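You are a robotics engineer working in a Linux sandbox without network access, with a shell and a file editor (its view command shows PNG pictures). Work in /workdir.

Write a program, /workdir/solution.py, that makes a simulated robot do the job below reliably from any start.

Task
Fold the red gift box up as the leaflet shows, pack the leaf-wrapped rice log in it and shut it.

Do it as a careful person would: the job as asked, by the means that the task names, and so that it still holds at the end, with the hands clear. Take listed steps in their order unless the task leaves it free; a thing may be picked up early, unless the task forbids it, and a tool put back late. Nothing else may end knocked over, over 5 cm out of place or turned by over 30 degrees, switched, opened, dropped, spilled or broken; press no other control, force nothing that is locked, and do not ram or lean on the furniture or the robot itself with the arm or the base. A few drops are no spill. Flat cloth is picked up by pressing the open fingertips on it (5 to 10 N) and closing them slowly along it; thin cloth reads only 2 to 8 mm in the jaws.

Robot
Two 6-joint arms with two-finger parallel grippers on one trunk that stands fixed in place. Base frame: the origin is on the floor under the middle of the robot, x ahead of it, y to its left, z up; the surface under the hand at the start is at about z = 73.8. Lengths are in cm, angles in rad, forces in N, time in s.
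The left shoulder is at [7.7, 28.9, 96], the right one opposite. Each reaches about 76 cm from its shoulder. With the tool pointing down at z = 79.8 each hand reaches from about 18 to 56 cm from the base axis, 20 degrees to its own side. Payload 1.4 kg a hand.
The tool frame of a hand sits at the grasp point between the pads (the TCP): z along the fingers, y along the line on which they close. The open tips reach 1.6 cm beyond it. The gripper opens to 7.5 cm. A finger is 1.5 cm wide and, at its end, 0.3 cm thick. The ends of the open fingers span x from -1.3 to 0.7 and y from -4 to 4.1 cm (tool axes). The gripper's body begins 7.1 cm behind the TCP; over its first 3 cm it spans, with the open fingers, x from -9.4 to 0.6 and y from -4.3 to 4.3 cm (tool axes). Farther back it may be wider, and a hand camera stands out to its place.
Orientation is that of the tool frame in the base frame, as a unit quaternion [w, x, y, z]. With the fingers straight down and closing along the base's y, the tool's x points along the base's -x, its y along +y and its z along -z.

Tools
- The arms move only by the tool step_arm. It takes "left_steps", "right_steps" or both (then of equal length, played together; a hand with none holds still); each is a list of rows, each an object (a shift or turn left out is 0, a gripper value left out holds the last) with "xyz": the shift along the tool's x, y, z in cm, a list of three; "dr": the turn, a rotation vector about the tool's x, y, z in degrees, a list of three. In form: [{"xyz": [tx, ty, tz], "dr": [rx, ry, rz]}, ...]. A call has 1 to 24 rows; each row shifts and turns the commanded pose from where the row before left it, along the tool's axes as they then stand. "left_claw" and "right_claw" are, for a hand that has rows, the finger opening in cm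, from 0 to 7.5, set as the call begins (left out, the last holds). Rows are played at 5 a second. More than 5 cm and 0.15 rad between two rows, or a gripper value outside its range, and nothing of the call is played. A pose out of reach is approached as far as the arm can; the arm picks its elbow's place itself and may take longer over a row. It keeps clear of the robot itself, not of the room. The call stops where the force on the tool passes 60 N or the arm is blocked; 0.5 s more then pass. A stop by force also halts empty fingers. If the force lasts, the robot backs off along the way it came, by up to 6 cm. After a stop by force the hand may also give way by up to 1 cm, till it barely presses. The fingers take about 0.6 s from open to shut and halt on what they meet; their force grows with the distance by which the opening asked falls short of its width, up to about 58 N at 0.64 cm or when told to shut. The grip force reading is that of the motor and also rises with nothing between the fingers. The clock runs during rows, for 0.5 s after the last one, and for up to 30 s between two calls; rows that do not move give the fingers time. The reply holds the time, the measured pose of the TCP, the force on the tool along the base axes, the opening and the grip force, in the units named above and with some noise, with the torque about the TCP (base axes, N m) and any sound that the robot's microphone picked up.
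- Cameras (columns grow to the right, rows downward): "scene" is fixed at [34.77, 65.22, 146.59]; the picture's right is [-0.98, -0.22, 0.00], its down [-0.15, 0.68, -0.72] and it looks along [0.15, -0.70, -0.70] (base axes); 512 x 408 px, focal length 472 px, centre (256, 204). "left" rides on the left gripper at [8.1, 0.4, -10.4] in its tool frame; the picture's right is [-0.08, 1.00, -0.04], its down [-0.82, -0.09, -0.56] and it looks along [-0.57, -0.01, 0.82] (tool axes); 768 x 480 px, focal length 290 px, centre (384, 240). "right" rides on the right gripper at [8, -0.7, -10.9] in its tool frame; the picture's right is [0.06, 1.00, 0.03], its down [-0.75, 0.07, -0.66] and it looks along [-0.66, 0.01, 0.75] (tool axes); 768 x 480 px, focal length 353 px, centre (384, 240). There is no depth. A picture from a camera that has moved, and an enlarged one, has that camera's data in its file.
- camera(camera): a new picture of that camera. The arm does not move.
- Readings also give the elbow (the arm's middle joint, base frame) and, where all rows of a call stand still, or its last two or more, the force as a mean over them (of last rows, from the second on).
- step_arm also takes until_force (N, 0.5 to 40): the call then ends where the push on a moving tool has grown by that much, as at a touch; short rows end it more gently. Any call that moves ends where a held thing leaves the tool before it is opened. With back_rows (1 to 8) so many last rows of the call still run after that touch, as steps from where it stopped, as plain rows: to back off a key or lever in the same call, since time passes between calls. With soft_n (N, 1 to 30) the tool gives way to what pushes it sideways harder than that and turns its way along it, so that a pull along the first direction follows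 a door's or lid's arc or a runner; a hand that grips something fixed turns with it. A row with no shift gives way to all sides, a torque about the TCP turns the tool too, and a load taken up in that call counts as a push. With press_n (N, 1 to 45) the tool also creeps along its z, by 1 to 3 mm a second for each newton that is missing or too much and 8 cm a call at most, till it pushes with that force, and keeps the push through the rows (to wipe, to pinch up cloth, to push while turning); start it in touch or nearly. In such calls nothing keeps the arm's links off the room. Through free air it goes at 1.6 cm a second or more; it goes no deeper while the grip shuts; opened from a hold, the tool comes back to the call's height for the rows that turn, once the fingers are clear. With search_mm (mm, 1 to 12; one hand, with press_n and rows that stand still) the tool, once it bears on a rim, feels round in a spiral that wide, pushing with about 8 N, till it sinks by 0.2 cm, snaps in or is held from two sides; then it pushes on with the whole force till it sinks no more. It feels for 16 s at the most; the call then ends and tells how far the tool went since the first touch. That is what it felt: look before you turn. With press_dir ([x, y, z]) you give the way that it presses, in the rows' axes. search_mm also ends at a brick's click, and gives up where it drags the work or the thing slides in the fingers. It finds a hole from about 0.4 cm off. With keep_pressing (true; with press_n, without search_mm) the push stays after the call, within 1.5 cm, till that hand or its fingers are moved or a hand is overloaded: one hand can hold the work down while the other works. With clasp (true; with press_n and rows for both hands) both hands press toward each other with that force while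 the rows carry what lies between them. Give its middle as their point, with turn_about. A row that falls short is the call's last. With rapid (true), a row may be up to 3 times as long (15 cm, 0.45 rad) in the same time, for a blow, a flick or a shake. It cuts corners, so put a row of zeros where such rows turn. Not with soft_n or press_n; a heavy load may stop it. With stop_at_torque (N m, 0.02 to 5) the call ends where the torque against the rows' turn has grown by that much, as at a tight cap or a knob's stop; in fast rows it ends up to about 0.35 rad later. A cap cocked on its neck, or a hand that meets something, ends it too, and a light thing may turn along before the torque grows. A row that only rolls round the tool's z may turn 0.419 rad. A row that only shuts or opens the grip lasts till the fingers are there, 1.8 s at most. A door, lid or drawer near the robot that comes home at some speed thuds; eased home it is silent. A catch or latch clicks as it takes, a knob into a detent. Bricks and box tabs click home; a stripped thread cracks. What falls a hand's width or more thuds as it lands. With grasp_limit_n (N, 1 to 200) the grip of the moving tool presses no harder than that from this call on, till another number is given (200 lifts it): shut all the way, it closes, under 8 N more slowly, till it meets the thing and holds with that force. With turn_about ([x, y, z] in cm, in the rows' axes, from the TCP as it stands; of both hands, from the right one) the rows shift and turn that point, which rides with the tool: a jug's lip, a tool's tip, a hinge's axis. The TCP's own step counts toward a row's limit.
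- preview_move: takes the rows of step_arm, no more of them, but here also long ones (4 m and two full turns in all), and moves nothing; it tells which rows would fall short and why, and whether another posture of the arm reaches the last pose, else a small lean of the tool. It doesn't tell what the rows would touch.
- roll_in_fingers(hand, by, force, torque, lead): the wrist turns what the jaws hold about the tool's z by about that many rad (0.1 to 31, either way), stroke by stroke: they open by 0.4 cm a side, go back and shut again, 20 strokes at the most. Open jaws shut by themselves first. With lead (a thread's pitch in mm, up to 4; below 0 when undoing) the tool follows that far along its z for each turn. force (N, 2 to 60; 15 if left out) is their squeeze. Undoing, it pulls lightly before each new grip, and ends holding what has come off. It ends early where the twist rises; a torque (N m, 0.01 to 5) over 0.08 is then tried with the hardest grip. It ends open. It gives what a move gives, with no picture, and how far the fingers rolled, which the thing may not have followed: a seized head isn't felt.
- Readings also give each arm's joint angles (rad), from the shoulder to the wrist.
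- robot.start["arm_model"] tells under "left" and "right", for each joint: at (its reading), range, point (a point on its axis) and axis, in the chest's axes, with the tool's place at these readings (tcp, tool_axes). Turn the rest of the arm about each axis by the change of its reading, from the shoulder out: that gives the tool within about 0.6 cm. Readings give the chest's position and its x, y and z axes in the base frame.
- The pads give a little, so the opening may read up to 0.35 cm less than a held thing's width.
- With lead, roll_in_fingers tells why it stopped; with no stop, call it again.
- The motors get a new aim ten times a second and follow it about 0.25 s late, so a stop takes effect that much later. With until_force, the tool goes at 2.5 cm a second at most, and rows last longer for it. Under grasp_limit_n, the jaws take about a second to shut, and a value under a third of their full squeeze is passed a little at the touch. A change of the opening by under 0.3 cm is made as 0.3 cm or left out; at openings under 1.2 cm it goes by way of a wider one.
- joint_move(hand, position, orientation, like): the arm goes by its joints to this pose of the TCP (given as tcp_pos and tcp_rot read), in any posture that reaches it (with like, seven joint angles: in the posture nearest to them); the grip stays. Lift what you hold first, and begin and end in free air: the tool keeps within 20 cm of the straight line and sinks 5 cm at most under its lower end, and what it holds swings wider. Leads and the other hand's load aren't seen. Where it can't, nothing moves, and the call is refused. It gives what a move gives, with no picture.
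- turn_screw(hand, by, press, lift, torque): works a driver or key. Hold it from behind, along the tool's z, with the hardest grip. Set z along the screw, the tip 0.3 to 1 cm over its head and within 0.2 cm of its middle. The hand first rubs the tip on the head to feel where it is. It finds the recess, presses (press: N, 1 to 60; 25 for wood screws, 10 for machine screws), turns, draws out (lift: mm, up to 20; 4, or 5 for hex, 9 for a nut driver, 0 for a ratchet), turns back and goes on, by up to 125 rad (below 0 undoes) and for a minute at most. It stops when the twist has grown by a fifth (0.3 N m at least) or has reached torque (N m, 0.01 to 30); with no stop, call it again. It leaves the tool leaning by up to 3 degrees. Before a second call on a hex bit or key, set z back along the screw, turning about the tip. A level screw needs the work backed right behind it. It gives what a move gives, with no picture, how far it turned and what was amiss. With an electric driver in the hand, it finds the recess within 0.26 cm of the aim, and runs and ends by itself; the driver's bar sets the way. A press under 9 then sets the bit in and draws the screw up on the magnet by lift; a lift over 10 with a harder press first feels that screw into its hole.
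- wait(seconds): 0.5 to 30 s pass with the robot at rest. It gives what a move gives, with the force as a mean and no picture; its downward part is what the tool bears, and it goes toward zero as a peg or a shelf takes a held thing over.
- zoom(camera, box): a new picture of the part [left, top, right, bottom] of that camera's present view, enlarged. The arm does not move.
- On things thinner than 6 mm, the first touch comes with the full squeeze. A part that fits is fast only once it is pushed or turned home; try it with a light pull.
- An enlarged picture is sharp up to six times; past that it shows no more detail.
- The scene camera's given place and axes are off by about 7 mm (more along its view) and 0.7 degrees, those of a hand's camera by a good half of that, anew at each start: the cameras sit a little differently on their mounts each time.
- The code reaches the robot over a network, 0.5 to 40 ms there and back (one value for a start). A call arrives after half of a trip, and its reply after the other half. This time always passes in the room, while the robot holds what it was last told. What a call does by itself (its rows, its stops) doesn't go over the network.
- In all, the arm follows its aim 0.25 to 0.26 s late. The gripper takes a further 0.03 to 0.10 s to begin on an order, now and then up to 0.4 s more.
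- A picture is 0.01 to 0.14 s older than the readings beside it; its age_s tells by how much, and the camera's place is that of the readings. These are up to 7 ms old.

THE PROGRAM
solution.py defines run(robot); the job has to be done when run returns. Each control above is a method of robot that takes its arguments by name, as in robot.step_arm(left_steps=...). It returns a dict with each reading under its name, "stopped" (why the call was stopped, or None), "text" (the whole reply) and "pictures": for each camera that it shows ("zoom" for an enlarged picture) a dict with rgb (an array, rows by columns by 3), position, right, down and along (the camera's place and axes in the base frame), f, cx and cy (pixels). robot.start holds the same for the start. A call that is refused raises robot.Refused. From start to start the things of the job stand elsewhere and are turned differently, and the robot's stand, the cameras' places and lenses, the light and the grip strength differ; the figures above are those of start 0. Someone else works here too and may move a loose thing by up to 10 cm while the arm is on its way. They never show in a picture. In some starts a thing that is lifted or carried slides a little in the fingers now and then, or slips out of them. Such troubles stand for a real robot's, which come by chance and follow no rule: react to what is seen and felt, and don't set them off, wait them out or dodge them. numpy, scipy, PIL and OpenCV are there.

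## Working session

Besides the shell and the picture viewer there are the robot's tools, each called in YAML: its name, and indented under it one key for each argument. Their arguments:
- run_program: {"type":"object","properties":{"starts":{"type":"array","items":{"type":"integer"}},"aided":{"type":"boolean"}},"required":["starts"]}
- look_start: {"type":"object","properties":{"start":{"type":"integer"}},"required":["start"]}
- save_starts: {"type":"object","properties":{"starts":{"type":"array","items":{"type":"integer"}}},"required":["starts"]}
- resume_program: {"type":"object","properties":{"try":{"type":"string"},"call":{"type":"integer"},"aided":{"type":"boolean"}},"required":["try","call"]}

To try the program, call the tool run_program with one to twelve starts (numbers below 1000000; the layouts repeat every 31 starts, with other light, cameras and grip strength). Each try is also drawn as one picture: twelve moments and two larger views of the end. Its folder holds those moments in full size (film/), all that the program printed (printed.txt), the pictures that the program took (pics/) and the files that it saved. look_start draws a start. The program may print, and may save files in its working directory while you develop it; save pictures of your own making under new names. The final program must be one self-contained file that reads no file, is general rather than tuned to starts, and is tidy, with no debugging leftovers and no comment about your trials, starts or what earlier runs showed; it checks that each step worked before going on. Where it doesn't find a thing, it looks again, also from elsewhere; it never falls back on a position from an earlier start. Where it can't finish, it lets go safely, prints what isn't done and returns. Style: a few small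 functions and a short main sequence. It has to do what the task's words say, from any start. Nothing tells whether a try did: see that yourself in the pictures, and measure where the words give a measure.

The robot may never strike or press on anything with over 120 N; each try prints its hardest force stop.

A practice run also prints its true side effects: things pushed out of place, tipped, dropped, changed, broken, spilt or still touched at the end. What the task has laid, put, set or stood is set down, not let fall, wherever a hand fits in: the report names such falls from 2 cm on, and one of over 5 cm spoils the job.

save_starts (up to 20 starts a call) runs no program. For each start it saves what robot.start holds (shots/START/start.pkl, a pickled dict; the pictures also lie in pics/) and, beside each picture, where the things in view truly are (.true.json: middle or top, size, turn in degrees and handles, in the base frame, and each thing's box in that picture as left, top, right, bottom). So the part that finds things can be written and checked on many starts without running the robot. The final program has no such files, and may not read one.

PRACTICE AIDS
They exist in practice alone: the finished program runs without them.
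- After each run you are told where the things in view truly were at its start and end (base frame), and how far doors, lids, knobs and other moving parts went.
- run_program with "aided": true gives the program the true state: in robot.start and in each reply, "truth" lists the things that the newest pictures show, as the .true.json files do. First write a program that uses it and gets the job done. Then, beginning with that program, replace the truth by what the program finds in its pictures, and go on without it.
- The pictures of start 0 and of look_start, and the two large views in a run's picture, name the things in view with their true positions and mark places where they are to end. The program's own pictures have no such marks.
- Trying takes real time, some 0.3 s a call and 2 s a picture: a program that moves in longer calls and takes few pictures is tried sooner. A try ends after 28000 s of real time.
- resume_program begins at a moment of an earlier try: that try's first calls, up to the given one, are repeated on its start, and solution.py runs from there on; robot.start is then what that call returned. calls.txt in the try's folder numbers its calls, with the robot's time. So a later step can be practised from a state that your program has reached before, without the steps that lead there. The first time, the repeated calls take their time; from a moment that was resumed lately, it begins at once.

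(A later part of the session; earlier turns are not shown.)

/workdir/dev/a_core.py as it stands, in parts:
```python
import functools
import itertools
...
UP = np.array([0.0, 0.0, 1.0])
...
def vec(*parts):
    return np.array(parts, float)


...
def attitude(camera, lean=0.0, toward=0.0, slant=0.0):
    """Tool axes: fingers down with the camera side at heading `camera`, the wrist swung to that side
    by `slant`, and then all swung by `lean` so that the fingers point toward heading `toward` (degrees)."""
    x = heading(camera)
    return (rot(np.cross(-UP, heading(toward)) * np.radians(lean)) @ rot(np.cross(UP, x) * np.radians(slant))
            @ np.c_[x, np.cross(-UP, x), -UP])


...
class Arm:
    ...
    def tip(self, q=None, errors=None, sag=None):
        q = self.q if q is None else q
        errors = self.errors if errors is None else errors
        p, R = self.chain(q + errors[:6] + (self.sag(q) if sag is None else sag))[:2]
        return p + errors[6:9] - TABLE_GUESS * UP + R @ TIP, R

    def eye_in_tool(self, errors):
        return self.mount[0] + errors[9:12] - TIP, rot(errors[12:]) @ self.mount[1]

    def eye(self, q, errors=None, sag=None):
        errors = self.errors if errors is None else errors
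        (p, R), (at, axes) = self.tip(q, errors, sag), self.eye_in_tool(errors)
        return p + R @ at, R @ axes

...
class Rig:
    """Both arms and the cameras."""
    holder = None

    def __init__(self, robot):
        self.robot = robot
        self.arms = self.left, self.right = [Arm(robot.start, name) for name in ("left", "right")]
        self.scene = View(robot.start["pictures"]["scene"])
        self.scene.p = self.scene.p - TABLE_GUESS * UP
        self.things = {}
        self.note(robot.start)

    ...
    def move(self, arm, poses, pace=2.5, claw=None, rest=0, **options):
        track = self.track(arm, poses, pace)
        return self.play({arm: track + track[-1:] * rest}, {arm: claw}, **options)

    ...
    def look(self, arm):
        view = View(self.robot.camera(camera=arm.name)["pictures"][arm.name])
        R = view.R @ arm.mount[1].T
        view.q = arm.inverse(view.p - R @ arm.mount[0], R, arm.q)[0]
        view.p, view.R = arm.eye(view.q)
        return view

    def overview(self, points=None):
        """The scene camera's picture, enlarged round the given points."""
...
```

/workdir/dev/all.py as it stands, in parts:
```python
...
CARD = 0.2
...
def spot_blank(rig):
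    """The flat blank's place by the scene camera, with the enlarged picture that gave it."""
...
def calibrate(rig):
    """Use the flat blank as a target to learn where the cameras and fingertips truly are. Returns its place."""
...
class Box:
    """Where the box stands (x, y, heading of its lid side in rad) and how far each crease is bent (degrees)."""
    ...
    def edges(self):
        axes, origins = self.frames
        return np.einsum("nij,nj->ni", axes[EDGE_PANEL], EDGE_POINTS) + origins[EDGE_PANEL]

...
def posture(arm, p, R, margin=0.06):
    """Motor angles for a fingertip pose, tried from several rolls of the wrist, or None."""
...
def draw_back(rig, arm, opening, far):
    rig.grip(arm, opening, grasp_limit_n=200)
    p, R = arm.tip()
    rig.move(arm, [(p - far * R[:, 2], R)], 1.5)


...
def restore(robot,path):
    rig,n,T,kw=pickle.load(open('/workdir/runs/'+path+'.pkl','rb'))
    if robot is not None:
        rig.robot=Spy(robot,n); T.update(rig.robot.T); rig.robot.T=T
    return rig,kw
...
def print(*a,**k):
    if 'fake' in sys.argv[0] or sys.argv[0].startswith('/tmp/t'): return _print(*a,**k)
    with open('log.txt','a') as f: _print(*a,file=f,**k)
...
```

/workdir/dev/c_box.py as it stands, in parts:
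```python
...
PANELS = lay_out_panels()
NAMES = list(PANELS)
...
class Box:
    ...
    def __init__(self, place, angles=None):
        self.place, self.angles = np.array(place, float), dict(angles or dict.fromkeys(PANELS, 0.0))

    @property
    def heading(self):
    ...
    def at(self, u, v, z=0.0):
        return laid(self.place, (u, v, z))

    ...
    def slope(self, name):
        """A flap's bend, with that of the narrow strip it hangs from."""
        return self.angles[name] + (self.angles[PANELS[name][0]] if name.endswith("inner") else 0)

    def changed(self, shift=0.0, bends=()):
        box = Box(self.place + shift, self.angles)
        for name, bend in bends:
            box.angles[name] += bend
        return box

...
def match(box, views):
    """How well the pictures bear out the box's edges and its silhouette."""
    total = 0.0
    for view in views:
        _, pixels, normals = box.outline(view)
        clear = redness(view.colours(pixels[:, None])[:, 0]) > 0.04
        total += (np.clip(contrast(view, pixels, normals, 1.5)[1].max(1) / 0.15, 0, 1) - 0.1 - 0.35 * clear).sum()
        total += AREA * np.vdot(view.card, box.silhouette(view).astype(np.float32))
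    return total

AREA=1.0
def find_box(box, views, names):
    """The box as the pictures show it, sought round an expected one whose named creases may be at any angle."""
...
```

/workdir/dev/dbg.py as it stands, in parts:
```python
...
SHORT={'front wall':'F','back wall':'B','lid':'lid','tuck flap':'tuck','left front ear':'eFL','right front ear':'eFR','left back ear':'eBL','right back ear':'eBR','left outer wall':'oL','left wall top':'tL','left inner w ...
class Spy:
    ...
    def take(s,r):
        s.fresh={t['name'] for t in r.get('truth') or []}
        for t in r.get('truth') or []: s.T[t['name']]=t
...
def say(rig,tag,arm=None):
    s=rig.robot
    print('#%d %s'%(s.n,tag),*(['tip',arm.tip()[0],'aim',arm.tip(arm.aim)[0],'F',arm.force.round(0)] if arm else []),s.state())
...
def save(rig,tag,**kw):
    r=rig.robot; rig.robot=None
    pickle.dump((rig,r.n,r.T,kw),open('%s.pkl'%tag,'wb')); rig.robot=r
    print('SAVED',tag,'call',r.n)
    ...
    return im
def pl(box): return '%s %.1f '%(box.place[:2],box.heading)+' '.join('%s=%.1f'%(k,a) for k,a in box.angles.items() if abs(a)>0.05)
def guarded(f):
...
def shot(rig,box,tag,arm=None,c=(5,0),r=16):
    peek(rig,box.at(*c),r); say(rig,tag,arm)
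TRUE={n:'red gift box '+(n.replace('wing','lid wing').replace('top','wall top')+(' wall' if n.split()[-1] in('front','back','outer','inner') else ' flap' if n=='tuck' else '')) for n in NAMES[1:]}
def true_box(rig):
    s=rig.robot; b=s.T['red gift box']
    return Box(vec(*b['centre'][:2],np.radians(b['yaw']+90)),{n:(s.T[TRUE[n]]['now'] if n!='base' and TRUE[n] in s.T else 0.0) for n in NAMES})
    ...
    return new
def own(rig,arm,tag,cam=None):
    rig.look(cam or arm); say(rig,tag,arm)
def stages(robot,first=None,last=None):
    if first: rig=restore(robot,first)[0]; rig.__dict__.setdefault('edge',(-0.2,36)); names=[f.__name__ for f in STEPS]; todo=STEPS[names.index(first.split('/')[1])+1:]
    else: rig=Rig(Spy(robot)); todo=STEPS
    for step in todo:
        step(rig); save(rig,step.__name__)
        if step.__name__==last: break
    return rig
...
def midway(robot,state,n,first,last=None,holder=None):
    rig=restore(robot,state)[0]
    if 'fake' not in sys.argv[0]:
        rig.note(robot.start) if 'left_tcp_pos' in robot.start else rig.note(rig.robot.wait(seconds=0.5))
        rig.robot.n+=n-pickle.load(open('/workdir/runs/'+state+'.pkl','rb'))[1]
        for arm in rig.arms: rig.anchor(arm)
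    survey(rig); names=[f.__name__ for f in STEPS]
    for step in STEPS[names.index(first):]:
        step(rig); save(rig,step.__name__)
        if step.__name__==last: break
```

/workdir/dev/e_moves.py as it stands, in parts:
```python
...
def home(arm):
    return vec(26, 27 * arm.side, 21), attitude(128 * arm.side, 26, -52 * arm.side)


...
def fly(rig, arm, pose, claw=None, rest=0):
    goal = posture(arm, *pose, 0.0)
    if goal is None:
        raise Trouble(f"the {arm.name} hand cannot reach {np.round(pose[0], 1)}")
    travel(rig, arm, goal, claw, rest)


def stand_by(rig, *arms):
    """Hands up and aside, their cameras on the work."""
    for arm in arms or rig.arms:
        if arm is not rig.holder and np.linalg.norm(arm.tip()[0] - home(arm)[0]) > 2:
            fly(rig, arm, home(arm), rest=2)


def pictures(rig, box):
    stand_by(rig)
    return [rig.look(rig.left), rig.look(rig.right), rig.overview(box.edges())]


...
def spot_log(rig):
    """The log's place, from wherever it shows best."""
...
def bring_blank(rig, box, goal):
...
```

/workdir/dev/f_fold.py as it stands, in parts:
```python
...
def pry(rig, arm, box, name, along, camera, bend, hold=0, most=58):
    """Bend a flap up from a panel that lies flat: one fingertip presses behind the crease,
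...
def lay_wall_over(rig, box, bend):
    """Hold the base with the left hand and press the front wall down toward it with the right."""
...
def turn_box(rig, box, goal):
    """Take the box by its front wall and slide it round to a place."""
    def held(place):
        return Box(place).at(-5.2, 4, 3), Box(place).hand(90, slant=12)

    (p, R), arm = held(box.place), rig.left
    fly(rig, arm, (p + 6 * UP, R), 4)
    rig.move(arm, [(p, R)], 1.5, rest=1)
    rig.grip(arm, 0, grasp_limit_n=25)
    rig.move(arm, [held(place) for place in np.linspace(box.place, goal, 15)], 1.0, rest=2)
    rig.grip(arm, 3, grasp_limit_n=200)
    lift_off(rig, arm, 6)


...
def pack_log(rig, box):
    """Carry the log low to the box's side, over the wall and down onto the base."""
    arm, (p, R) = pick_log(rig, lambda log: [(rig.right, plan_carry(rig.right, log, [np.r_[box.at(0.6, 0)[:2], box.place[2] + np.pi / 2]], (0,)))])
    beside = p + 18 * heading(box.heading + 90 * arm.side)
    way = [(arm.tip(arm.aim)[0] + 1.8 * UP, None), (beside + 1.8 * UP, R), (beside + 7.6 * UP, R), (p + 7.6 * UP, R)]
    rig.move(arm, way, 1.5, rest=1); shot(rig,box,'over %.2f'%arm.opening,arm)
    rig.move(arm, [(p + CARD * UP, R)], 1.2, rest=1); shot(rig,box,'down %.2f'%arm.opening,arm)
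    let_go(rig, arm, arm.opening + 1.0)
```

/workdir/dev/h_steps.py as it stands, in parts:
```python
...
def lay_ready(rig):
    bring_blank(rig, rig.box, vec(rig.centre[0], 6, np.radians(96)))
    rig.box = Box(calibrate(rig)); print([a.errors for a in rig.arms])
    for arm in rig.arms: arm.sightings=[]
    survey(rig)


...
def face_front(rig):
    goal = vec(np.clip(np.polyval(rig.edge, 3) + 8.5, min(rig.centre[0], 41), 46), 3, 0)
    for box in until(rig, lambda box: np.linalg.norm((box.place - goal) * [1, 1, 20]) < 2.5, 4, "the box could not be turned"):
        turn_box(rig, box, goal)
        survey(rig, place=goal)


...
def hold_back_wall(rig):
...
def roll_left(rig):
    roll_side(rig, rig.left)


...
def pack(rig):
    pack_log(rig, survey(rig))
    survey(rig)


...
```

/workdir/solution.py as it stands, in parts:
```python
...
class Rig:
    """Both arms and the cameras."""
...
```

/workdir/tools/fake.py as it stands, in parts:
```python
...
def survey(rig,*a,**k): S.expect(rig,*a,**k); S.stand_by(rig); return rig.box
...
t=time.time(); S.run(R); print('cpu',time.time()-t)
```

```bash
cd /workdir && cat dev/h_steps.py; cat tools/ev.py tools/fake.py tools/log.sh mk.sh; ls tools
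```

```text
# ---------------------------------------------------------------- the steps

def expect(rig, bends=(), place=None):
    """Note what a move should have done to the box, so that the hands keep clear of it."""
    before = rig.box.edges()
    rig.box = Box(rig.box.place if place is None else place, {**rig.box.angles, **dict(bends)})
    rig.things["box"] = np.pad(np.r_[before, rig.box.edges()], ((0, 0), (0, 1)), constant_values=0.5)
    return rig.box


def until(rig, done, tries, failure):
    """Yields the box as last seen for as long as it isn't done."""
    for _ in range(tries):
        if done(rig.box):
            return
        yield rig.box
    if not done(rig.box):
        raise Trouble(failure)


def set_up(rig):
    box = Box(calibrate(rig))
    rig.edge, rig.centre, rig.log_spot = find_room([rig.overview()] + [s[0] for arm in rig.arms for s in arm.sightings], box, spot_log(rig))
    say(rig,'cal %s %s %s'%(pl(box),rig.centre,rig.log_spot)); print([a.errors for a in rig.arms])
    put_log_aside(rig)
    rig.things["log"] = np.c_[laid(rig.log_spot, [(u, 0, 2) for u in (-4, 0, 4)]), [3] * 3]
    rig.box = box
    for arm in rig.arms: arm.sightings=[]


def lay_ready(rig):
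    bring_blank(rig, rig.box, vec(rig.centre[0], 6, np.radians(96)))
    rig.box = Box(calibrate(rig)); print([a.errors for a in rig.arms])
    for arm in rig.arms: arm.sightings=[]
    survey(rig)


def raise_front(rig):
    for box in until(rig, lambda box: box.angles["front"] > 68, 12, "the front wall does not stay up"):
        pry(rig, rig.left, box, "front", -4, 90, 143, hold=4)
        survey(rig, {"front": min(box.angles["front"] + 20, 86)})
    if rig.box.angles["front"] < 87:
        lay_wall_over(rig, rig.box, 166)
        survey(rig, {"front": 88, "left front ear": -6, "right front ear": -6})


def raise_back(rig):
    for box in until(rig, lambda box: box.angles["tuck"] > 10, 10, "the tuck flap could not be lifted"):
        pry(rig, rig.left, box, "tuck", 2, 90, 60, most=42)
        survey(rig, {"tuck": box.angles["tuck"] + 12})
    for box in until(rig, lambda box: box.angles["back"] > 74, 3, "the back wall does not stay up"):
        hold_down(rig, rig.right, box.at(1.5, 2.5), box.hand(90, 24, 0, 20))
        wall, slope = box.angles["back"], box.angles["back"] + box.angles["lid"]
        if slope < 25:
            lift_lid(rig, box)
            wall, slope = 37, 39
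        else:
            fly(rig, rig.left, on_lid(box, wall, slope + 2, 18), 4.5)
        bend_back_wall(rig, box, wall, slope, 148, 4)
        survey(rig, {"back": 82, "lid": -8})


def face_front(rig):
    goal = vec(np.clip(np.polyval(rig.edge, 3) + 8.5, min(rig.centre[0], 41), 46), 3, 0)
    for box in until(rig, lambda box: np.linalg.norm((box.place - goal) * [1, 1, 20]) < 2.5, 4, "the box could not be turned"):
        turn_box(rig, box, goal)
        survey(rig, place=goal)


def lift_sides(rig):
    for arm in rig.arms:
        inner = arm.name + " inner"
        for box in until(rig, lambda box: box.slope(inner) > 8.5, 10, "a side could not be lifted"):
            pry(rig, arm, box, inner, 1.5 * arm.side, 180, 50, most=35)
            survey(rig, {inner: 12})


def release(rig, arm):
    rig.holder = None
    rig.grip(arm, 4, grasp_limit_n=200)
    lift_off(rig, arm)


def fold_ears(rig):
    for (arm, holder), (bend, hold) in itertools.product((rig.arms[::-1], rig.arms), ((162, 3), (172, 5), (178, 8))):
        box = rig.box
        loose = [wall for wall in ("back", "front") if box.angles[f"{arm.name} {wall} ear"] < 86]
        if loose:
            hold_down(rig, holder, box.at(-1.2, -4.6 * arm.side), box.hand(180, 14, 90 * arm.side, 25))
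            for wall in loose:
                fold_ear(rig, arm, box, wall, bend, hold)
            lift_off(rig, holder)
            survey(rig, {f"{arm.name} {wall} ear": 92 for wall in loose})
    if min(rig.box.angles[name] for name in NAMES if name.endswith("ear")) < 78:
        raise Trouble("an ear does not stay in")


def locked(box, arm):
    return box.angles[arm.name + " outer"] > 84 and box.slope(arm.name + " inner") > 172


def roll_side(rig, arm):
    rolled = {f"{arm.name} {part}": 90 for part in ("outer", "top", "inner")}
    for _ in until(rig, lambda box: locked(box, arm), 3, "a side does not lock"):
        if arm is rig.left:
            hold_ear(rig, arm, rig.box, "front")
            rig.grip(arm, 3, grasp_limit_n=200)
            lift_off(rig, arm, 6)
        if rig.box.angles[arm.name + " outer"] < 35:
            crease_side(rig, arm, rig.box)
        else:
            fly(rig, arm, at_side(arm, rig.box, 16, 9.3, 55, 5.6), 5.6)
        lock_side(rig, arm, rig.box)
        survey(rig, rolled)
    release(rig, rig.holder)


def hold_back_wall(rig):
    for box in until(rig, lambda box: rig.holder and box.angles["back"] > 85, 4, "the back wall could not be held upright"):
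        if rig.holder:
            release(rig, rig.holder)
            box = survey(rig, {"back": 78})
        hold_ear(rig, rig.right, box, "back")
        rig.holder = rig.right
        survey(rig, {"back": 89, "right back ear": 90})


def roll_left(rig):
    roll_side(rig, rig.left)


def roll_right(rig):
    stand_by(rig)
    hold_side(rig, rig.left, rig.box)
    rig.holder = rig.left
    survey(rig)
    roll_side(rig, rig.right)


def pack(rig):
    pack_log(rig, survey(rig))
    survey(rig)


def fold_flaps(rig):
    for box in until(rig, lambda box: box.angles["tuck"] > 48, 3, "the tuck flap does not stay bent"):
        hold_wing(rig, rig.right, box)
        expect(rig, {"lid": 0})
        fold_tuck(rig, box, 115)
        draw_back(rig, rig.right, 5, 9)
        survey(rig, {"lid": -5, "tuck": 60})
    for arm in rig.arms:
        wing = arm.name + " wing"
        for box in until(rig, lambda box: box.angles[wing] > 86, 3, "a wing does not stay bent"):
            fold_wing(rig, arm, box, 1.05)
            survey(rig, {wing: 95})


def shut(rig):
    for box in until(rig, lambda box: box.angles["lid"] > 85, 3, "the lid does not stay shut"):
        shut_lid(rig, box, 123)
        survey(rig, {"lid": 90, "tuck": 92})


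STEPS = set_up, lay_ready, raise_front, raise_back, face_front, lift_sides, fold_ears, hold_back_wall, roll_left, roll_right, pack, fold_flaps, shut
import os; os.environ['OMP_NUM_THREADS']=os.environ['OPENBLAS_NUM_THREADS']='1'
import sys; sys.path.insert(0,'/workdir/tools'); A=sys.argv[1:]; sys.argv=['/tmp/t']
from data import *
import all as S
cv2.setNumThreads(1)
AB={n:SHORT[TRUE[n][13:]] for n in NAMES[1:]}
def load(f):
    d=pickle.load(open(f,'rb')); V=[]
    for rgb,fo,c,p,R in d[0]:
        v=View(dict(rgb=rgb,f=fo,cx=c[0]+.5,cy=c[1]+.5,position=p,right=R[:,0],down=R[:,1],along=R[:,2])); V.append(v)
    exp,true=Box(d[1],d[2]),Box(d[3],d[4])
    names=d[6] if len(d)>6 else [n for n in NAMES if abs(exp.angles[n]-true.angles[n])>12]
    return V,exp,true,d[5],names
def one(f):
    V,exp,true,fresh,names=load(f); t=time.process_time()
    box=find_box(exp,V,names); t=time.process_time()-t; m=match(box,V)
    V2=load(f)[0]; ref=fit_box(true,V2,[],(8,5,3))
    for a,b in zip(V,V2): b.card=a.card
    e=(box.place-ref.place); e[2]=np.degrees((e[2]+np.pi)%(2*np.pi)-np.pi)
    bad=' '.join('%s%s %.0f>%.0f'%(AB[n],'' if n in fresh else '?',true.slope(n),box.slope(n)) for n in NAMES[1:] if 'top' not in n and abs(box.slope(n)-true.slope(n))>(3 if n in fresh else 6))
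    return f,t,m,match(ref,V2),e,bad
if __name__=='__main__':
    import multiprocessing as mp
    F=sorted((f for a in A for f in glob.glob('/workdir/runs/%s*/sv*.pkl'%a)),key=lambda f:(f[:f.rindex('/')],int(f[f.rindex('sv')+2:-4]))); T=[];M=[]
    for f,t,m,mt,e,bad in mp.Pool(2).imap(one,F):
        T.append(t);M.append(m)
        if bad or abs(e/[1,1,3]).max()>0.25: print(f[14:-4],'%.0f/%.0f'%(m,mt),e.round(1),bad,flush=True)
    print(len(F),'samples, cpu',np.mean(T),'match',np.percentile(M,[0,10,50,100]))
"""dry run of solution.py's motions with an ideal robot (no physics): python3 tools/fake.py"""
import sys,time,numpy as np
sys.path.insert(0,'/workdir')
import solution as S
def play(self,tracks,claws=None,**o):
    for arm,t in tracks.items():
        arm.aim=arm.q=t[-1]
        if (claws or {}).get(arm) is not None: arm.opening=claws[arm]
    g=gap(self)
    if g<3.5: print('   gap %.1f'%g,[f.name for f in __import__('traceback').extract_stack()[3:-1]])
    return True
S.Rig.play=play
S.shot=lambda rig,box,tag,arm=None,*a,**k: None
S.own=lambda rig,arm,tag,*a,**k: None
def gap(rig):
    a,b=[x.bulk(x.q) for x in rig.arms]; return (S.cdist(a[:,:3],b[:,:3])-a[:,3:]-b[:,3]).min()
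def survey(rig,*a,**k): S.expect(rig,*a,**k); S.stand_by(rig); return rig.box
S.survey=survey; S.pack_log=lambda *a:None; S.save=lambda *a,**k:None; S.say=lambda *a,**k:None
S.Spy.take=lambda s,r:None
class R:
    start={'time':float(sys.argv[1]) if len(sys.argv)>1 else 0}; Refused=Exception
t=time.time(); S.run(R); print('cpu',time.time()-t)
#!/bin/bash
# log.sh [run prefix]
for d in $( [ -n "$1" ] && ls -d /workdir/runs/$1*/ || ls -dt /workdir/runs/*/ | head -1); do echo "== $d"; sed 's/tip \[[^]]*\] aim \[[^]]*\]//; s/, 7[0-9]\.[0-9]\]/]/; s/  */ /g' $d/log.txt | cut -c1-200; grep -A12 Traceback $d/printed.txt; done
#!/bin/bash
# usage: mk.sh < experiment main
cd /workdir; cat dev/[a-z]_*.py dev/dbg.py > dev/all.py; cat dev/all.py - > solution.py; python3 -m py_compile solution.py
data.py
ev.py
fake.py
lid.sh
log.sh
mont.py
pic.py
show.sh
```

```bash
cd /workdir && cat tools/data.py && cat > /tmp/t1.py <<'E'
import sys; sys.path.insert(0,'/workdir/tools')
from data import *
rig,_=restore(None,'080_start7/fold_ears')
boxes=[Box((43,6,np.radians(96))),Box((41,3,0)),Box((46,3,0))]
for b in boxes[1:]: b.angles.update(front=88,back=88)
def free(arm,q):
    p,R=arm.eye(q); out=[]
    f=290 if arm.side>0 else 353
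    pe,Re=arm.eye_in_tool(arm.errors)
    tipv=((np.array([0.6,0,0])-pe)@Re); tipv=f*tipv[1]/tipv[2]
    for b in boxes:
        d=(b.edges()-p)@R; px=f*d[:,:2]/d[:,2:]
        out.append((round(((abs(px[:,0])<380)&(px[:,1]>-236)&(px[:,1]<tipv)).mean(),2),round(f/np.median(d[:,2]),1)))
    return out,p.round(0)
for x,y,z in ((26,27,21),(28,25,27),(30,25,24),(28,23,24),(30,22,26)):
  for lean in (26,36,44):
    for tow in (-52,-60):
      s=''
      for arm in rig.arms:
        q=posture(arm,vec(x,y*arm.side,z),attitude((180+tow)*arm.side,lean,tow*arm.side))
        s+=' | '+('none' if q is None else str(free(arm,q))+str(q.round(1)))
      print(x,y,z,lean,tow,s)
E
python3 /tmp/t1.py 2>&1 | sed 's/np.float64//g; s/array//g' | cut -c1-260
```

```text
import sys; sys.path.insert(0,'/workdir/dev')
from all import *
import json,glob
from PIL import Image
def start(n):
    st=pickle.load(open(f'/workdir/shots/{n}/start.pkl','rb')); T={}
    for f in glob.glob(f'/workdir/shots/{n}/pics/*.true.json'):
        for t in json.load(open(f))['things']: T[t['name']]=t
    V={}
    for k in st['pictures']:
        V[k]=View(st['pictures'][k]); V[k].p=V[k].p-UP*(T['red gift box']['centre'][2]-0.1)
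    return st,T,V
ALL=sorted(int(d.split('/')[-1]) for d in glob.glob('/workdir/shots/*') if d.split('/')[-1].isdigit())
def sheet(tiles,cols,out='/tmp/m.png'):
    H=max(t.shape[0] for t in tiles);W=max(t.shape[1] for t in tiles)
    im=np.zeros((H*((len(tiles)+cols-1)//cols),W*cols,3),np.uint8)
    for k,t in enumerate(tiles): im[k//cols*H:k//cols*H+t.shape[0],k%cols*W:k%cols*W+t.shape[1]]=t
    Image.fromarray(im).save(out)
26 27 21 26 -52  | ([((0.81), (6.5)), ((0.4), (6.1)), ((0.35), (5.8))], ([19., 38., 29.]))[-0.1 -0.4  2.2  1.1  1.1 -0.8] | ([((0.27), (5.8)), ((0.31), (6.9)), ((0.29), (6.6))], ([ 19., -38.,  28.]))[ 0.  -0.3  2.1  1.1  1.2 -1. ]
26 27 21 26 -60  | ([((0.85), (6.5)), ((0.41), (6.2)), ((0.37), (5.9))], ([20., 39., 29.]))[-0.1 -0.4  2.2  1.2  1.1 -1. ] | ([((0.27), (5.8)), ((0.32), (6.9)), ((0.31), (6.6))], ([ 20., -39.,  28.]))[-0.  -0.3  2.1  1.2  1.2 -1.1]
26 27 21 36 -52  | ([((0.98), (6.8)), ((0.78), (6.1)), ((0.76), (5.8))], ([18., 39., 26.]))[-0.2 -0.5  2.3  1.1  1.  -1. ] | ([((0.8), (5.9)), ((0.66), (6.9)), ((0.62), (6.5))], ([ 18., -39.,  26.]))[-0.1 -0.4  2.2  1.1  1.  -1.1]
26 27 21 36 -60  | ([((0.96), (6.8)), ((0.79), (6.2)), ((0.78), (5.9))], ([20., 40., 26.]))[-0.2 -0.4  2.2  1.1  0.9 -1.1] | ([((0.81), (5.8)), ((0.67), (6.9)), ((0.67), (6.6))], ([ 20., -39.,  26.]))[-0.2 -0.4  2.2  1.1  1.  -1.2]
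26 27 21 44 -52  | ([((0.92), (7.1)), ((0.85), (6.3)), ((0.85), (5.9))], ([18., 40., 24.]))[-0.3 -0.6  2.3  1.1  0.8 -1.1] | ([((1.0), (6.0)), ((0.84), (7.0)), ((0.83), (6.6))], ([ 18., -39.,  24.]))[-0.3 -0.5  2.3  1.   0.9 -1.1]
26 27 21 44 -60  | ([((0.9), (7.1)), ((0.86), (6.3)), ((0.85), (6.0))], ([20., 41., 24.]))[-0.4 -0.5  2.3  1.2  0.7 -1.3] | ([((1.0), (5.9)), ((0.85), (6.9)), ((0.85), (6.6))], ([ 20., -40.,  24.]))[-0.3 -0.4  2.2  1.1  0.8 -1.3]
28 25 27 26 -52  | ([((0.97), (6.4)), ((0.77), (6.1)), ((0.71), (5.8))], ([21., 36., 35.]))[ 0.1 -0.3  1.9  1.3  1.2 -0.7] | ([((0.62), (5.8)), ((0.56), (6.9)), ((0.52), (6.5))], ([ 21., -36.,  34.]))[ 0.1 -0.2  1.8  1.3  1.3 -0.9]
28 25 27 26 -60  | ([((0.95), (6.4)), ((0.76), (6.1)), ((0.72), (5.9))], ([22., 37., 35.]))[ 0.  -0.3  1.9  1.3  1.1 -0.9] | ([((0.65), (5.7)), ((0.57), (6.8)), ((0.54), (6.6))], ([ 22., -37.,  34.]))[ 0.1 -0.2  1.8  1.4  1.2 -1. ]
28 25 27 36 -52  | ([((0.87), (6.9)), ((0.88), (6.2)), ((0.88), (5.9))], ([20., 37., 32.]))[-0.1 -0.4  2.   1.2  1.  -0.8] | ([((1.0), (5.9)), ((0.85), (7.0)), ((0.85), (6.6))], ([ 20., -37.,  32.]))[-0.  -0.3  1.9  1.2  1.1 -0.9]
28 25 27 36 -60  | ([((0.85), (6.9)), ((0.87), (6.3)), ((0.88), (6.0))], ([22., 38., 32.]))[-0.1 -0.4  2.   1.3  0.9 -1. ] | ([((1.0), (5.9)), ((0.87), (6.9)), ((0.86), (6.6))], ([ 22., -37.,  32.]))[-0.  -0.3  1.9  1.3  1.  -1.1]
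28 25 27 44 -52  | ([((0.78), (7.4)), ((0.9), (6.5)), ((0.93), (6.1))], ([20., 38., 30.]))[-0.2 -0.5  2.1  1.1  0.8 -0.9] | ([((1.0), (6.2)), ((0.91), (7.2)), ((0.93), (6.8))], ([ 20., -37.,  30.]))[-0.1 -0.4  2.   1.1  0.9 -1. ]
28 25 27 44 -60  | ([((0.77), (7.4)), ((0.88), (6.5)), ((0.92), (6.2))], ([22., 39., 30.]))[-0.2 -0.4  2.   1.2  0.8 -1.1] | ([((1.0), (6.1)), ((0.91), (7.1)), ((0.92), (6.8))], ([ 22., -38.,  30.]))[-0.2 -0.3  2.   1.2  0.9 -1.2]
30 25 24 26 -52  | ([((0.97), (6.8)), ((0.67), (6.4)), ((0.57), (6.1))], ([23., 36., 32.]))[ 0.  -0.3  2.   1.1  1.2 -0.7] | ([((0.49), (6.0)), ((0.46), (7.2)), ((0.41), (6.9))], ([ 23., -36.,  31.]))[ 0.1 -0.2  1.9  1.2  1.3 -0.9]
30 25 24 26 -60  | ([((0.95), (6.7)), ((0.65), (6.4)), ((0.57), (6.1))], ([24., 37., 32.]))[ 0.  -0.2  1.9  1.2  1.1 -0.9] | ([((0.51), (5.9)), ((0.45), (7.1)), ((0.43), (6.9))], ([ 24., -37.,  31.]))[ 0.1 -0.2  1.9  1.2  1.2 -1. ]
30 25 24 36 -52  | ([((0.88), (7.2)), ((0.85), (6.5)), ((0.84), (6.1))], ([22., 37., 29.]))[-0.1 -0.4  2.1  1.   1.  -0.8] | ([((0.97), (6.2)), ((0.82), (7.3)), ((0.82), (6.9))], ([ 22., -37.,  29.]))[-0.  -0.3  2.   1.1  1.1 -0.9]
30 25 24 36 -60  | ([((0.87), (7.2)), ((0.84), (6.5)), ((0.85), (6.2))], ([24., 38., 29.]))[-0.1 -0.3  2.   1.1  0.9 -1. ] | ([((0.97), (6.1)), ((0.83), (7.2)), ((0.82), (6.9))], ([ 24., -37.,  29.]))[-0.  -0.2  2.   1.1  1.  -1.1]
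30 25 24 44 -52  | ([((0.82), (7.8)), ((0.9), (6.8)), ((0.9), (6.3))], ([22., 38., 27.]))[-0.2 -0.4  2.2  1.   0.9 -0.9] | ([((1.0), (6.4)), ((0.87), (7.4)), ((0.89), (7.0))], ([ 22., -37.,  27.]))[-0.1 -0.4  2.1  1.   0.9 -1. ]
30 25 24 44 -60  | ([((0.81), (7.7)), ((0.9), (6.7)), ((0.9), (6.4))], ([24., 39., 27.]))[-0.2 -0.4  2.1  1.1  0.8 -1.1] | ([((1.0), (6.2)), ((0.87), (7.4)), ((0.89), (7.0))], ([ 24., -38.,  27.]))[-0.1 -0.3  2.1  1.1  0.9 -1.2]
28 23 24 26 -52  | ([((0.95), (6.9)), ((0.69), (6.5)), ((0.6), (6.1))], ([21., 34., 32.]))[ 0.2 -0.3  2.   1.1  1.2 -0.6] | ([((0.52), (6.1)), ((0.49), (7.3)), ((0.43), (6.9))], ([ 21., -34.,  31.]))[ 0.2 -0.3  2.   1.2  1.3 -0.8]
28 23 24 26 -60  | ([((0.93), (6.9)), ((0.68), (6.5)), ((0.61), (6.2))], ([22., 35., 32.]))[ 0.1 -0.3  2.   1.2  1.2 -0.8] | ([((0.55), (6.0)), ((0.5), (7.3)), ((0.46), (7.0))], ([ 22., -35.,  31.]))[ 0.2 -0.2  1.9  1.2  1.2 -0.9]
28 23 24 36 -52  | ([((0.88), (7.3)), ((0.84), (6.6)), ((0.84), (6.2))], ([20., 35., 29.]))[ 0.  -0.5  2.1  1.   1.  -0.7] | ([((0.98), (6.2)), ((0.83), (7.3)), ((0.82), (6.9))], ([ 20., -35.,  29.]))[ 0.1 -0.4  2.1  1.   1.1 -0.8]
28 23 24 36 -60  | ([((0.85), (7.3)), ((0.84), (6.7)), ((0.85), (6.3))], ([22., 36., 29.]))[ 0.  -0.4  2.1  1.1  1.  -0.9] | ([((0.99), (6.1)), ((0.84), (7.3)), ((0.84), (7.0))], ([ 22., -35.,  29.]))[ 0.  -0.3  2.   1.1  1.1 -1. ]
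28 23 24 44 -52  | ([((0.8), (7.9)), ((0.9), (6.8)), ((0.91), (6.4))], ([20., 36., 27.]))[-0.1 -0.5  2.2  1.   0.9 -0.7] | ([((1.0), (6.4)), ((0.87), (7.5)), ((0.89), (7.1))], ([ 20., -35.,  27.]))[-0.  -0.5  2.2  1.   1.  -0.9]
28 23 24 44 -60  | ([((0.78), (7.9)), ((0.88), (6.9)), ((0.91), (6.5))], ([22., 37., 27.]))[-0.1 -0.5  2.2  1.   0.8 -0.9] | ([((1.0), (6.3)), ((0.87), (7.5)), ((0.89), (7.1))], ([ 22., -36.,  27.]))[-0.1 -0.4  2.1  1.1  0.9 -1.1]
30 22 26 26 -52  | ([((0.9), (7.0)), ((0.81), (6.6)), ((0.76), (6.2))], ([23., 33., 34.]))[ 0.2 -0.3  1.9  1.2  1.2 -0.6] | ([((0.69), (6.2)), ((0.63), (7.4)), ((0.56), (7.0))], ([ 23., -33.,  33.]))[ 0.2 -0.2  1.8  1.2  1.3 -0.8]
30 22 26 26 -60  | ([((0.88), (7.0)), ((0.81), (6.6)), ((0.76), (6.3))], ([24., 34., 34.]))[ 0.2 -0.2  1.9  1.2  1.2 -0.8] | ([((0.72), (6.1)), ((0.63), (7.3)), ((0.58), (7.0))], ([ 24., -34.,  33.]))[ 0.2 -0.1  1.8  1.3  1.2 -0.9]
30 22 26 36 -52  | ([((0.83), (7.6)), ((0.86), (6.8)), ((0.87), (6.4))], ([22., 34., 31.]))[ 0.1 -0.4  2.   1.   1.1 -0.6] | ([((1.0), (6.3)), ((0.84), (7.5)), ((0.85), (7.1))], ([ 22., -34.,  31.]))[ 0.1 -0.3  2.   1.1  1.2 -0.8]
30 22 26 36 -60  | ([((0.81), (7.5)), ((0.85), (6.8)), ((0.86), (6.5))], ([24., 35., 31.]))[ 0.  -0.3  2.   1.1  1.  -0.8] | ([((1.0), (6.2)), ((0.84), (7.5)), ((0.86), (7.1))], ([ 24., -34.,  31.]))[ 0.1 -0.2  1.9  1.1  1.1 -1. ]
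30 22 26 44 -52  | ([((0.69), (8.2)), ((0.83), (7.1)), ((0.89), (6.6))], ([22., 35., 29.]))[-0.  -0.5  2.1  0.9  0.9 -0.7] | ([((1.0), (6.6)), ((0.87), (7.8)), ((0.91), (7.3))], ([ 22., -34.,  29.]))[ 0.  -0.4  2.1  1.   1.  -0.8]
30 22 26 44 -60  | ([((0.69), (8.2)), ((0.82), (7.1)), ((0.86), (6.7))], ([24., 36., 29.]))[-0.1 -0.4  2.1  1.   0.8 -0.9] | ([((1.0), (6.5)), ((0.85), (7.7)), ((0.89), (7.3))], ([ 24., -35.,  29.]))[-0.  -0.3  2.   1.1  0.9 -1. ]
```

```bash
cd /workdir && mkdir -p bak/081 && cp dev/*.py bak/081/ && python3 - <<'E'
import re
def sub(f,a,b,n=1):
    s=open(f).read(); assert a in s,(f,a); open(f,'w').write(s.replace(a,b) if n==0 else s.replace(a,b,n))
sub('dev/a_core.py','import functools','import contextlib\nimport functools')
sub('dev/a_core.py','''    """Both arms and the cameras."""
    holder = None
''','''    """Both arms, the cameras, and what is known of the work."""
    holder = box = goal = edge = centre = log_spot = None
''')
sub('dev/e_moves.py','vec(26, 27 * arm.side, 21), attitude(128 * arm.side, 26, -52 * arm.side)','vec(28, 25 * arm.side, 26), attitude(124 * arm.side, 36, -56 * arm.side)')
sub('dev/e_moves.py','''        if arm is not rig.holder and np.linalg.norm(arm.tip()[0] - home(arm)[0]) > 2:
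            fly(rig, arm, home(arm), rest=2)


def pictures(rig, box):
    stand_by(rig)
    return [rig.look(rig.left), rig.look(rig.right), rig.overview(box.edges())]
''','''        if arm is not rig.holder and abs(arm.q - posture(arm, *home(arm))).max() > 0.08:
            fly(rig, arm, home(arm), 7.5, rest=2)
''')
sub('dev/c_box.py','''total += AREA * np.vdot''','''total += np.vdot''')
sub('dev/c_box.py','''AREA=1.0
''','''
''')
s=open('dev/h_steps.py').read()
s=s.replace('''def until(rig''','''def survey(rig, bends=(), place=None):
    """Look how the box stands now, given what a move should have done to it."""
    box = expect(rig, bends, place)
    stand_by(rig)
    for _ in range(3):
        around = np.r_[box.edges(), Box(box.place).edges(), [box.at(5, 0, 21)]]
        before, box = box, find_box(box, [rig.look(rig.left), rig.look(rig.right), rig.overview(around)], bends)
        if apart(box.place, before.place) < 5:
            break
    rig.box = box
    rig.things["box"] = np.pad(box.edges(), ((0, 0), (0, 1)))
    return box


def until(rig''')
s=s.replace('''def expect(rig''','''def apart(place, other):
    """How far two places differ, a turn counting as its way at 20 cm."""
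    return np.linalg.norm(np.r_[place[:2] - other[:2], 40 * np.sin((place[2] - other[2]) / 2)])


def expect(rig''')
a=s.index('def lay_ready'); b=s.index('def raise_back')
s=s[:a]+'''def lay_ready(rig):
    """Slide the blank between the hands with its lid to the left, and calibrate them there."""
    goal = vec(rig.centre[0], 6, np.radians(98))
    bring_blank(rig, Box(spot_blank(rig)[0]), goal)
    rig.box, rig.goal = Box(calibrate(rig)), goal; print([a.errors for a in rig.arms])
    for arm in rig.arms: arm.sightings=[]
    survey(rig)


def put_in_place(rig):
    for box in until(rig, lambda box: apart(box.place, rig.goal) < 3, 4, "the box could not be slid into place"):
        if box.angles["front"] > 60:
            turn_box(rig, box, rig.goal)
        else:
            bring_blank(rig, box, rig.goal)
        survey(rig, place=rig.goal)


def raise_front(rig):
    for box in until(rig, lambda box: box.angles["front"] > 70, 12, "the front wall does not stay up"):
        pry(rig, rig.left, box, "front", -4, 90, 143, hold=4)
        survey(rig, {"front": min(box.angles["front"] + 20, 86)})
    lay_wall_over(rig, rig.box, 166)
    survey(rig, {"front": 88, "left front ear": -6, "right front ear": -6})


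'''+s[b:]
a=s.index('def face_front'); b=s.index('def lift_sides')
s=s[:a]+'''def face_front(rig):
    rig.goal = vec(np.clip(np.polyval(rig.edge, 3) + 8.5, min(rig.centre[0], 41), 46), 3, 0)
    put_in_place(rig)


'''+s[b:]
s=s.replace('''> 84 and box.slope(arm.name + " inner") > 172''','''> 84 and box.slope(arm.name + " inner") > 167''')
s=s.replace('''def roll_left(rig):
''','''def roll_left(rig):
    hold_back_wall(rig)
''')
a=s.index('def pack(rig)'); b=s.index('def fold_flaps')
s=s[:a]+'''def pack(rig):
    for box in until(rig, lambda box: np.linalg.norm(spot_log(rig)[:2] - box.place[:2]) < 4, 4, "the log is not in the box"):
        pack_log(rig, box)
        survey(rig)
    rig.things.pop("log", None)


'''+s[b:]
a=s.index('STEPS =')
s=s[:a]+'''def hands_off(rig):
    """Let go of everything and draw both hands clear."""
    rig.holder = None
    for arm in sorted(rig.arms, key=lambda arm: -arm.tip()[0][2]):
        with contextlib.suppress(Trouble):
            if arm.tip()[0][2] < 22:
                draw_back(rig, arm, min(arm.opening + 2.5, 7.5), 7)
        with contextlib.suppress(Trouble):
            stand_by(rig, arm)


def carry_out(rig, step):
    """Do a step, starting it afresh when it goes wrong. Returns whether it is done."""
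    for attempt in range(3):
        try:
            if rig.goal is not None:
                if attempt:
                    survey(rig, NAMES[1:5])
                put_in_place(rig)
            step(rig)
            return True
        except (Trouble, rig.robot.Refused) as trouble:
            print(f"Trouble in {step.__name__}: {trouble}"); where(trouble)
            hands_off(rig)
    return False


STEPS = set_up, lay_ready, raise_front, raise_back, face_front, lift_sides, fold_ears, roll_left, roll_right, pack, fold_flaps, shut
'''
open('dev/h_steps.py','w').write(s)
sub('dev/f_fold.py','''    rig.move(arm, [(p + CARD * UP, R)], 1.2, rest=1); shot(rig,box,'down %.2f'%arm.opening,arm)
    let_go''','''    if arm.opening > 3:
        rig.move(arm, [(p + CARD * UP, R)], 1.2, rest=1); shot(rig,box,'down %.2f'%arm.opening,arm)
    let_go''')
sub('dev/f_fold.py','''np.linspace(box.place, goal, 15)]''','''np.linspace(*np.unwrap([box.place, goal], axis=0, period=[1e3, 1e3, 2 * np.pi]), 15)]''') if 0 else None
sub('dev/c_box.py','''dict(angles or dict.fromkeys(PANELS, 0.0))
''','''dict(angles or dict.fromkeys(PANELS, 0.0))
        self.place[2] = (self.place[2] + np.pi) % (2 * np.pi) - np.pi
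''')
s=open('dev/dbg.py').read()
a=s.index('def survey('); b=s.index('def own(')
s=s[:a]+'''_find_box=find_box; RIG=[]
AB={n:SHORT[TRUE[n][13:]] for n in NAMES[1:]}
def find_box(box,V,names):
    if not RIG: return _find_box(box,V,names)
    rig=RIG[0]; s=rig.robot; raw=[(v.rgb,v.f,v.centre,v.p,v.R) for v in V]
    new=_find_box(box,V,names)
    if not s.T: print('#%d seen'%s.n,pl(new)); return new
    fresh=set().union(*s.lately[-3:]); true=true_box(rig)
    if not hasattr(rig,'off'): rig.off=Box(new.place-true.place).place; print('off',rig.off)
    true=true.changed(rig.off); e=Box(new.place-true.place).place
    if apart(new.place,true.place)<1.5: rig.off=rig.off+0.5*e
    pickle.dump((raw,box.place,box.angles,true.place,true.angles,[n for n in NAMES[1:] if TRUE[n] in fresh],list(names)),open('sv%d.pkl'%s.n,'wb'))
    bad=' '.join('%s%s:%.0f>%.0f'%(AB[n],'' if TRUE[n] in fresh else '?',true.slope(n),new.slope(n)) for n in NAMES[1:] if 'top' not in n and abs(new.slope(n)-true.slope(n))>(3 if n in names else 7) and not('ear' in n and true.angles[n.split()[0]+' outer']>80))
    say(rig,'survey %s %.0f %s {%s}'%(new.place[:2].round(1),new.heading,'OFF%s'%e if apart(new.place,true.place)>0.7 else '',bad))
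    return new
def where(e):
    import traceback; print('   at',[(x.name,x.lineno) for x in traceback.extract_tb(e.__traceback__)][1:])
'''+s[b:]
s=s.replace("s.fresh={t['name'] for t in r.get('truth') or []}","s.fresh={t['name'] for t in r.get('truth') or []}; s.__dict__.setdefault('lately',[]).append(s.fresh)")
s=s.replace('''    for step in todo:
        step(rig); save(rig,step.__name__)''','''    RIG[:]=[rig]
    for step in todo:
        if not carry_out(rig,step): print('GAVE UP'); break
        save(rig,step.__name__)''')
s=s.replace('''    survey(rig); names=[f.__name__ for f in STEPS]
    for step in STEPS[names.index(first):]:
        step(rig); save''','''    RIG[:]=[rig]; rig.box=true_box(rig).changed(rig.off) if 0 else rig.box
    stand_by(rig); [rig.look(a) for a in rig.arms]; rig.overview(); rig.box=true_box(rig).changed(rig.off)
    survey(rig); names=[f.__name__ for f in STEPS]
    for step in STEPS[names.index(first):]:
        if not carry_out(rig,step): print('GAVE UP'); break
        save''')
s=s.replace("def pl(box): return '%s %.1f '%(box.place[:2],box.heading)+' '.join('%s=%.1f'%(k,a) for k,a in box.angles.items() if abs(a)>0.05)","def pl(box): return '%s %.1f '%(box.place[:2],box.heading)+' '.join('%s=%.0f'%(AB[k],a) for k,a in box.angles.items() if abs(a)>3)")
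open('dev/dbg.py','w').write(s)
E
cat > /tmp/main2.py <<'E'
def run(robot):
    import __main__
    rig=restore(robot,'075_start7/lay_ready')[0]; rig.goal=vec(rig.centre[0],6,np.radians(98)); rig.edge=(-0.2,36)
    globals()['spot_log']=lambda rig:rig.box.place
    for step in STEPS[2:]: print(step.__name__,carry_out(rig,step))
E
./mk.sh < /tmp/main2.py; python3 tools/fake.py | grep -v pry.*F1 | uniq -c | cut -c1-200; df -h /workdir | tail -1; du -sh runs
```

```text
      1 raise_front True
      1    gap 2.3 ['raise_back', 'bend_back_wall', 'move']
      1 raise_back True
      1 face_front True
      1 lift_sides True
      1 fold_ears True
      1 roll_left True
      1 roll_right True
      1 pack True
      1 fold_flaps True
      1 shut True
      1 cpu 1.6033334732055664
/dev/vda        252G  3.8G   78G   5% /
2.2G	runs
```

```bash
cd /workdir && cat > tools/sweep.py <<'E'
"""reachability of the steps over box places and arm errors"""
import os; os.environ['OMP_NUM_THREADS']=os.environ['OPENBLAS_NUM_THREADS']='1'
import sys,time,numpy as np,traceback,collections,itertools
A=sys.argv[1:]; sys.path.insert(0,'/workdir'); sys.argv=['fake']
import solution as S
def play(self,tracks,claws=None,**o):
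    for arm,t in tracks.items():
        arm.aim=arm.q=t[-1]
        if (claws or {}).get(arm) is not None: arm.opening=claws[arm] if claws[arm] or o.get('grasp_limit_n') not in (4,7) else 4.5
    return True
S.Rig.play=play
S.shot=S.own=S.say=S.print=S.save=lambda *a,**k: None
def survey(rig,*a,**k): S.expect(rig,*a,**k); S.stand_by(rig); return rig.box
S.survey=survey
def travel(rig,arm,goal,claw=None,rest=0): rig.play({arm:[goal]},{arm:claw})
S.travel=travel
def one(job):
    place,seed=job; rng=np.random.default_rng(seed)
    rig=S.restore(None,'075_start7/lay_ready')[0]
    for a in rig.arms: a.errors[:6]=rng.normal(size=6)*np.radians([1,1,1,2,2,2]); a.errors[6:9]=rng.normal(size=3)*0.8
    rig.box=S.Box((place[0],place[1],np.radians(place[2])))
    if place[2]>45: steps=S.raise_front,S.raise_back
    else:
        rig.box.angles.update(front=86,back=70,lid=-8,tuck=15); steps=S.lift_sides,S.fold_ears,S.roll_left,S.roll_right,S.fold_flaps,S.shut
    try:
        for st in steps: st(rig)
        if place[2]>45: S.turn_box(rig,rig.box,S.vec(43,3,0))
    except S.Trouble as e: return [f.name for f in traceback.extract_tb(e.__traceback__) if f.name not in('move','track','fly')][-1]
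if __name__=='__main__':
    import multiprocessing as mp
    P=eval(A[0]); n=int(A[1]) if len(A)>1 else 8; pool=mp.Pool(2)
    for p in P: print(p,dict(collections.Counter(filter(None,pool.map(one,[(p,s) for s in range(n)])))),flush=True)
E
python3 tools/sweep.py "[(x,y,h) for x in (39,42,45,47) for y in (4,8) for h in (92,98,104)]"; python3 tools/sweep.py "[(x,y,h) for x in (37,39,42,46,48) for y,h in ((3,0),(0,0),(6,0),(3,8),(3,-8))]"; grep -h "array" runs/062*/log.txt runs/075*/log.txt runs/062*/printed.txt | cut -c1-300 | head
```

```text
(39, 4, 92) {}
(39, 4, 98) {}
(39, 4, 104) {}
(39, 8, 92) {}
(39, 8, 98) {}
(39, 8, 104) {}
(42, 4, 92) {}
(42, 4, 98) {}
(42, 4, 104) {}
(42, 8, 92) {}
(42, 8, 98) {}
(42, 8, 104) {}
(45, 4, 92) {}
(45, 4, 98) {}
(45, 4, 104) {}
(45, 8, 92) {}
(45, 8, 98) {}
(45, 8, 104) {}
(47, 4, 92) {}
(47, 4, 98) {'pry': 5}
(47, 4, 104) {'pry': 8}
(47, 8, 92) {}
(47, 8, 98) {}
(47, 8, 104) {}
(37, 3, 0) {}
(37, 0, 0) {}
(37, 6, 0) {}
(37, 3, 8) {}
(37, 3, -8) {'fold_ear': 1}
(39, 3, 0) {}
(39, 0, 0) {}
(39, 6, 0) {}
(39, 3, 8) {}
(39, 3, -8) {'fold_wing': 1}
(42, 3, 0) {}
(42, 0, 0) {}
(42, 6, 0) {}
(42, 3, 8) {'fold_ear': 2}
(42, 3, -8) {'fold_ear': 6}
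(46, 3, 0) {'fold_tuck': 3, 'fold_ear': 3}
(46, 0, 0) {'fold_tuck': 6, 'fold_ear': 2}
(46, 6, 0) {'hold_ear': 1, 'fold_ear': 6}
(46, 3, 8) {'fold_ear': 8}
(46, 3, -8) {'fold_ear': 8}
(48, 3, 0) {'fold_ear': 8}
(48, 0, 0) {'fold_ear': 7, 'fold_tuck': 1}
(48, 6, 0) {'fold_ear': 8}
(48, 3, 8) {'fold_ear': 8}
(48, 3, -8) {'fold_ear': 8}
[array([ 0.02, -0.02, -0.  ,  0.  ,  0.06, -0.05, -0.14, -0.35, -1.33,  0.2 , -0.04, -0.29, -0.01, -0.01, -0.01]), array([-0.02, -0.03,  0.01, -0.06, -0.02,  0.09, -2.47,  0.15, -1.15, -0.12,  0.03,  0.2 ,  0.  ,  0.01,  0.  ])]
[array([-0.03, -0.02,  0.  ,  0.08, -0.04,  0.03,  1.86, -1.02, -0.51,  0.03, -0.19, -0.24,  0.  , -0.  , -0.  ]), array([-0.01, -0.04,  0.01,  0.07, -0.02, -0.03,  2.3 , -0.72, -0.73, -0.59,  0.44,  1.17,  0.  ,  0.  , -0.  ])]
[array([-0.03, -0.03, -0.  ,  0.08, -0.04,  0.02,  1.83, -1.06, -0.59, -0.01, -0.2 , -0.2 ,  0.  , -0.  , -0.  ]), array([ 0.  , -0.03, -0.  ,  0.08, -0.01, -0.02,  2.45, -1.18, -0.84, -0.6 ,  0.46,  1.18,  0.  ,  0.  , -0.  ])]
[array([-0.01, -0.03,  0.01, -0.05, -0.01, -0.07, -0.38, -0.78, -0.24, -0.63, -0.12,  0.54, -0.01, -0.  ,  0.  ]), array([-0.01, -0.03,  0.  ,  0.  , -0.01,  0.02,  0.96, -0.48, -0.22,  0.12, -0.02,  0.29,  0.  ,  0.  ,  0.01])]
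[array([-0.01, -0.02,  0.01, -0.06, -0.01, -0.06, -0.2 , -0.57,  0.31, -0.62, -0.08,  0.53, -0.01, -0.  ,  0.  ]), array([-0.01, -0.03,  0.01, -0.  , -0.01,  0.02,  0.83, -0.43, -0.35,  0.2 , -0.02,  0.18,  0.01,  0.01,  0.01])]
[array([ 0.02, -0.03, -0.  ,  0.  ,  0.06, -0.05, -0.17, -0.31, -1.28,  0.14, -0.04, -0.23, -0.01, -0.01, -0.01]), array([ 0.  , -0.03, -0.  , -0.05, -0.02,  0.11, -1.8 , -0.5 , -1.74, -0.03,  0.  ,  0.15, -0.  ,  0.01,  0.  ])]
[array([-0.01, -0.02,  0.02, -0.03, -0.03,  0.05, -0.66,  0.22, -0.73, -0.09, -0.14,  0.67, -0.01, -0.  , -0.01]), array([-0.03, -0.01, -0.01, -0.03, -0.06, -0.03, -1.94, -0.05, -1.15,  0.1 ,  0.31,  0.62, -0.  , -0.01, -0.  ])]
[array([-0.01, -0.02,  0.01, -0.01, -0.03,  0.05, -0.8 ,  0.34, -1.04, -0.17, -0.11,  0.69, -0.01,  0.  , -0.01]), array([-0.03, -0.01, -0.01, -0.03, -0.06, -0.03, -2.25,  0.19, -1.11,  0.04,  0.33,  0.66, -0.  , -0.  , -0.  ])]grep: runs/062*/log.txt: No such file or directory
```

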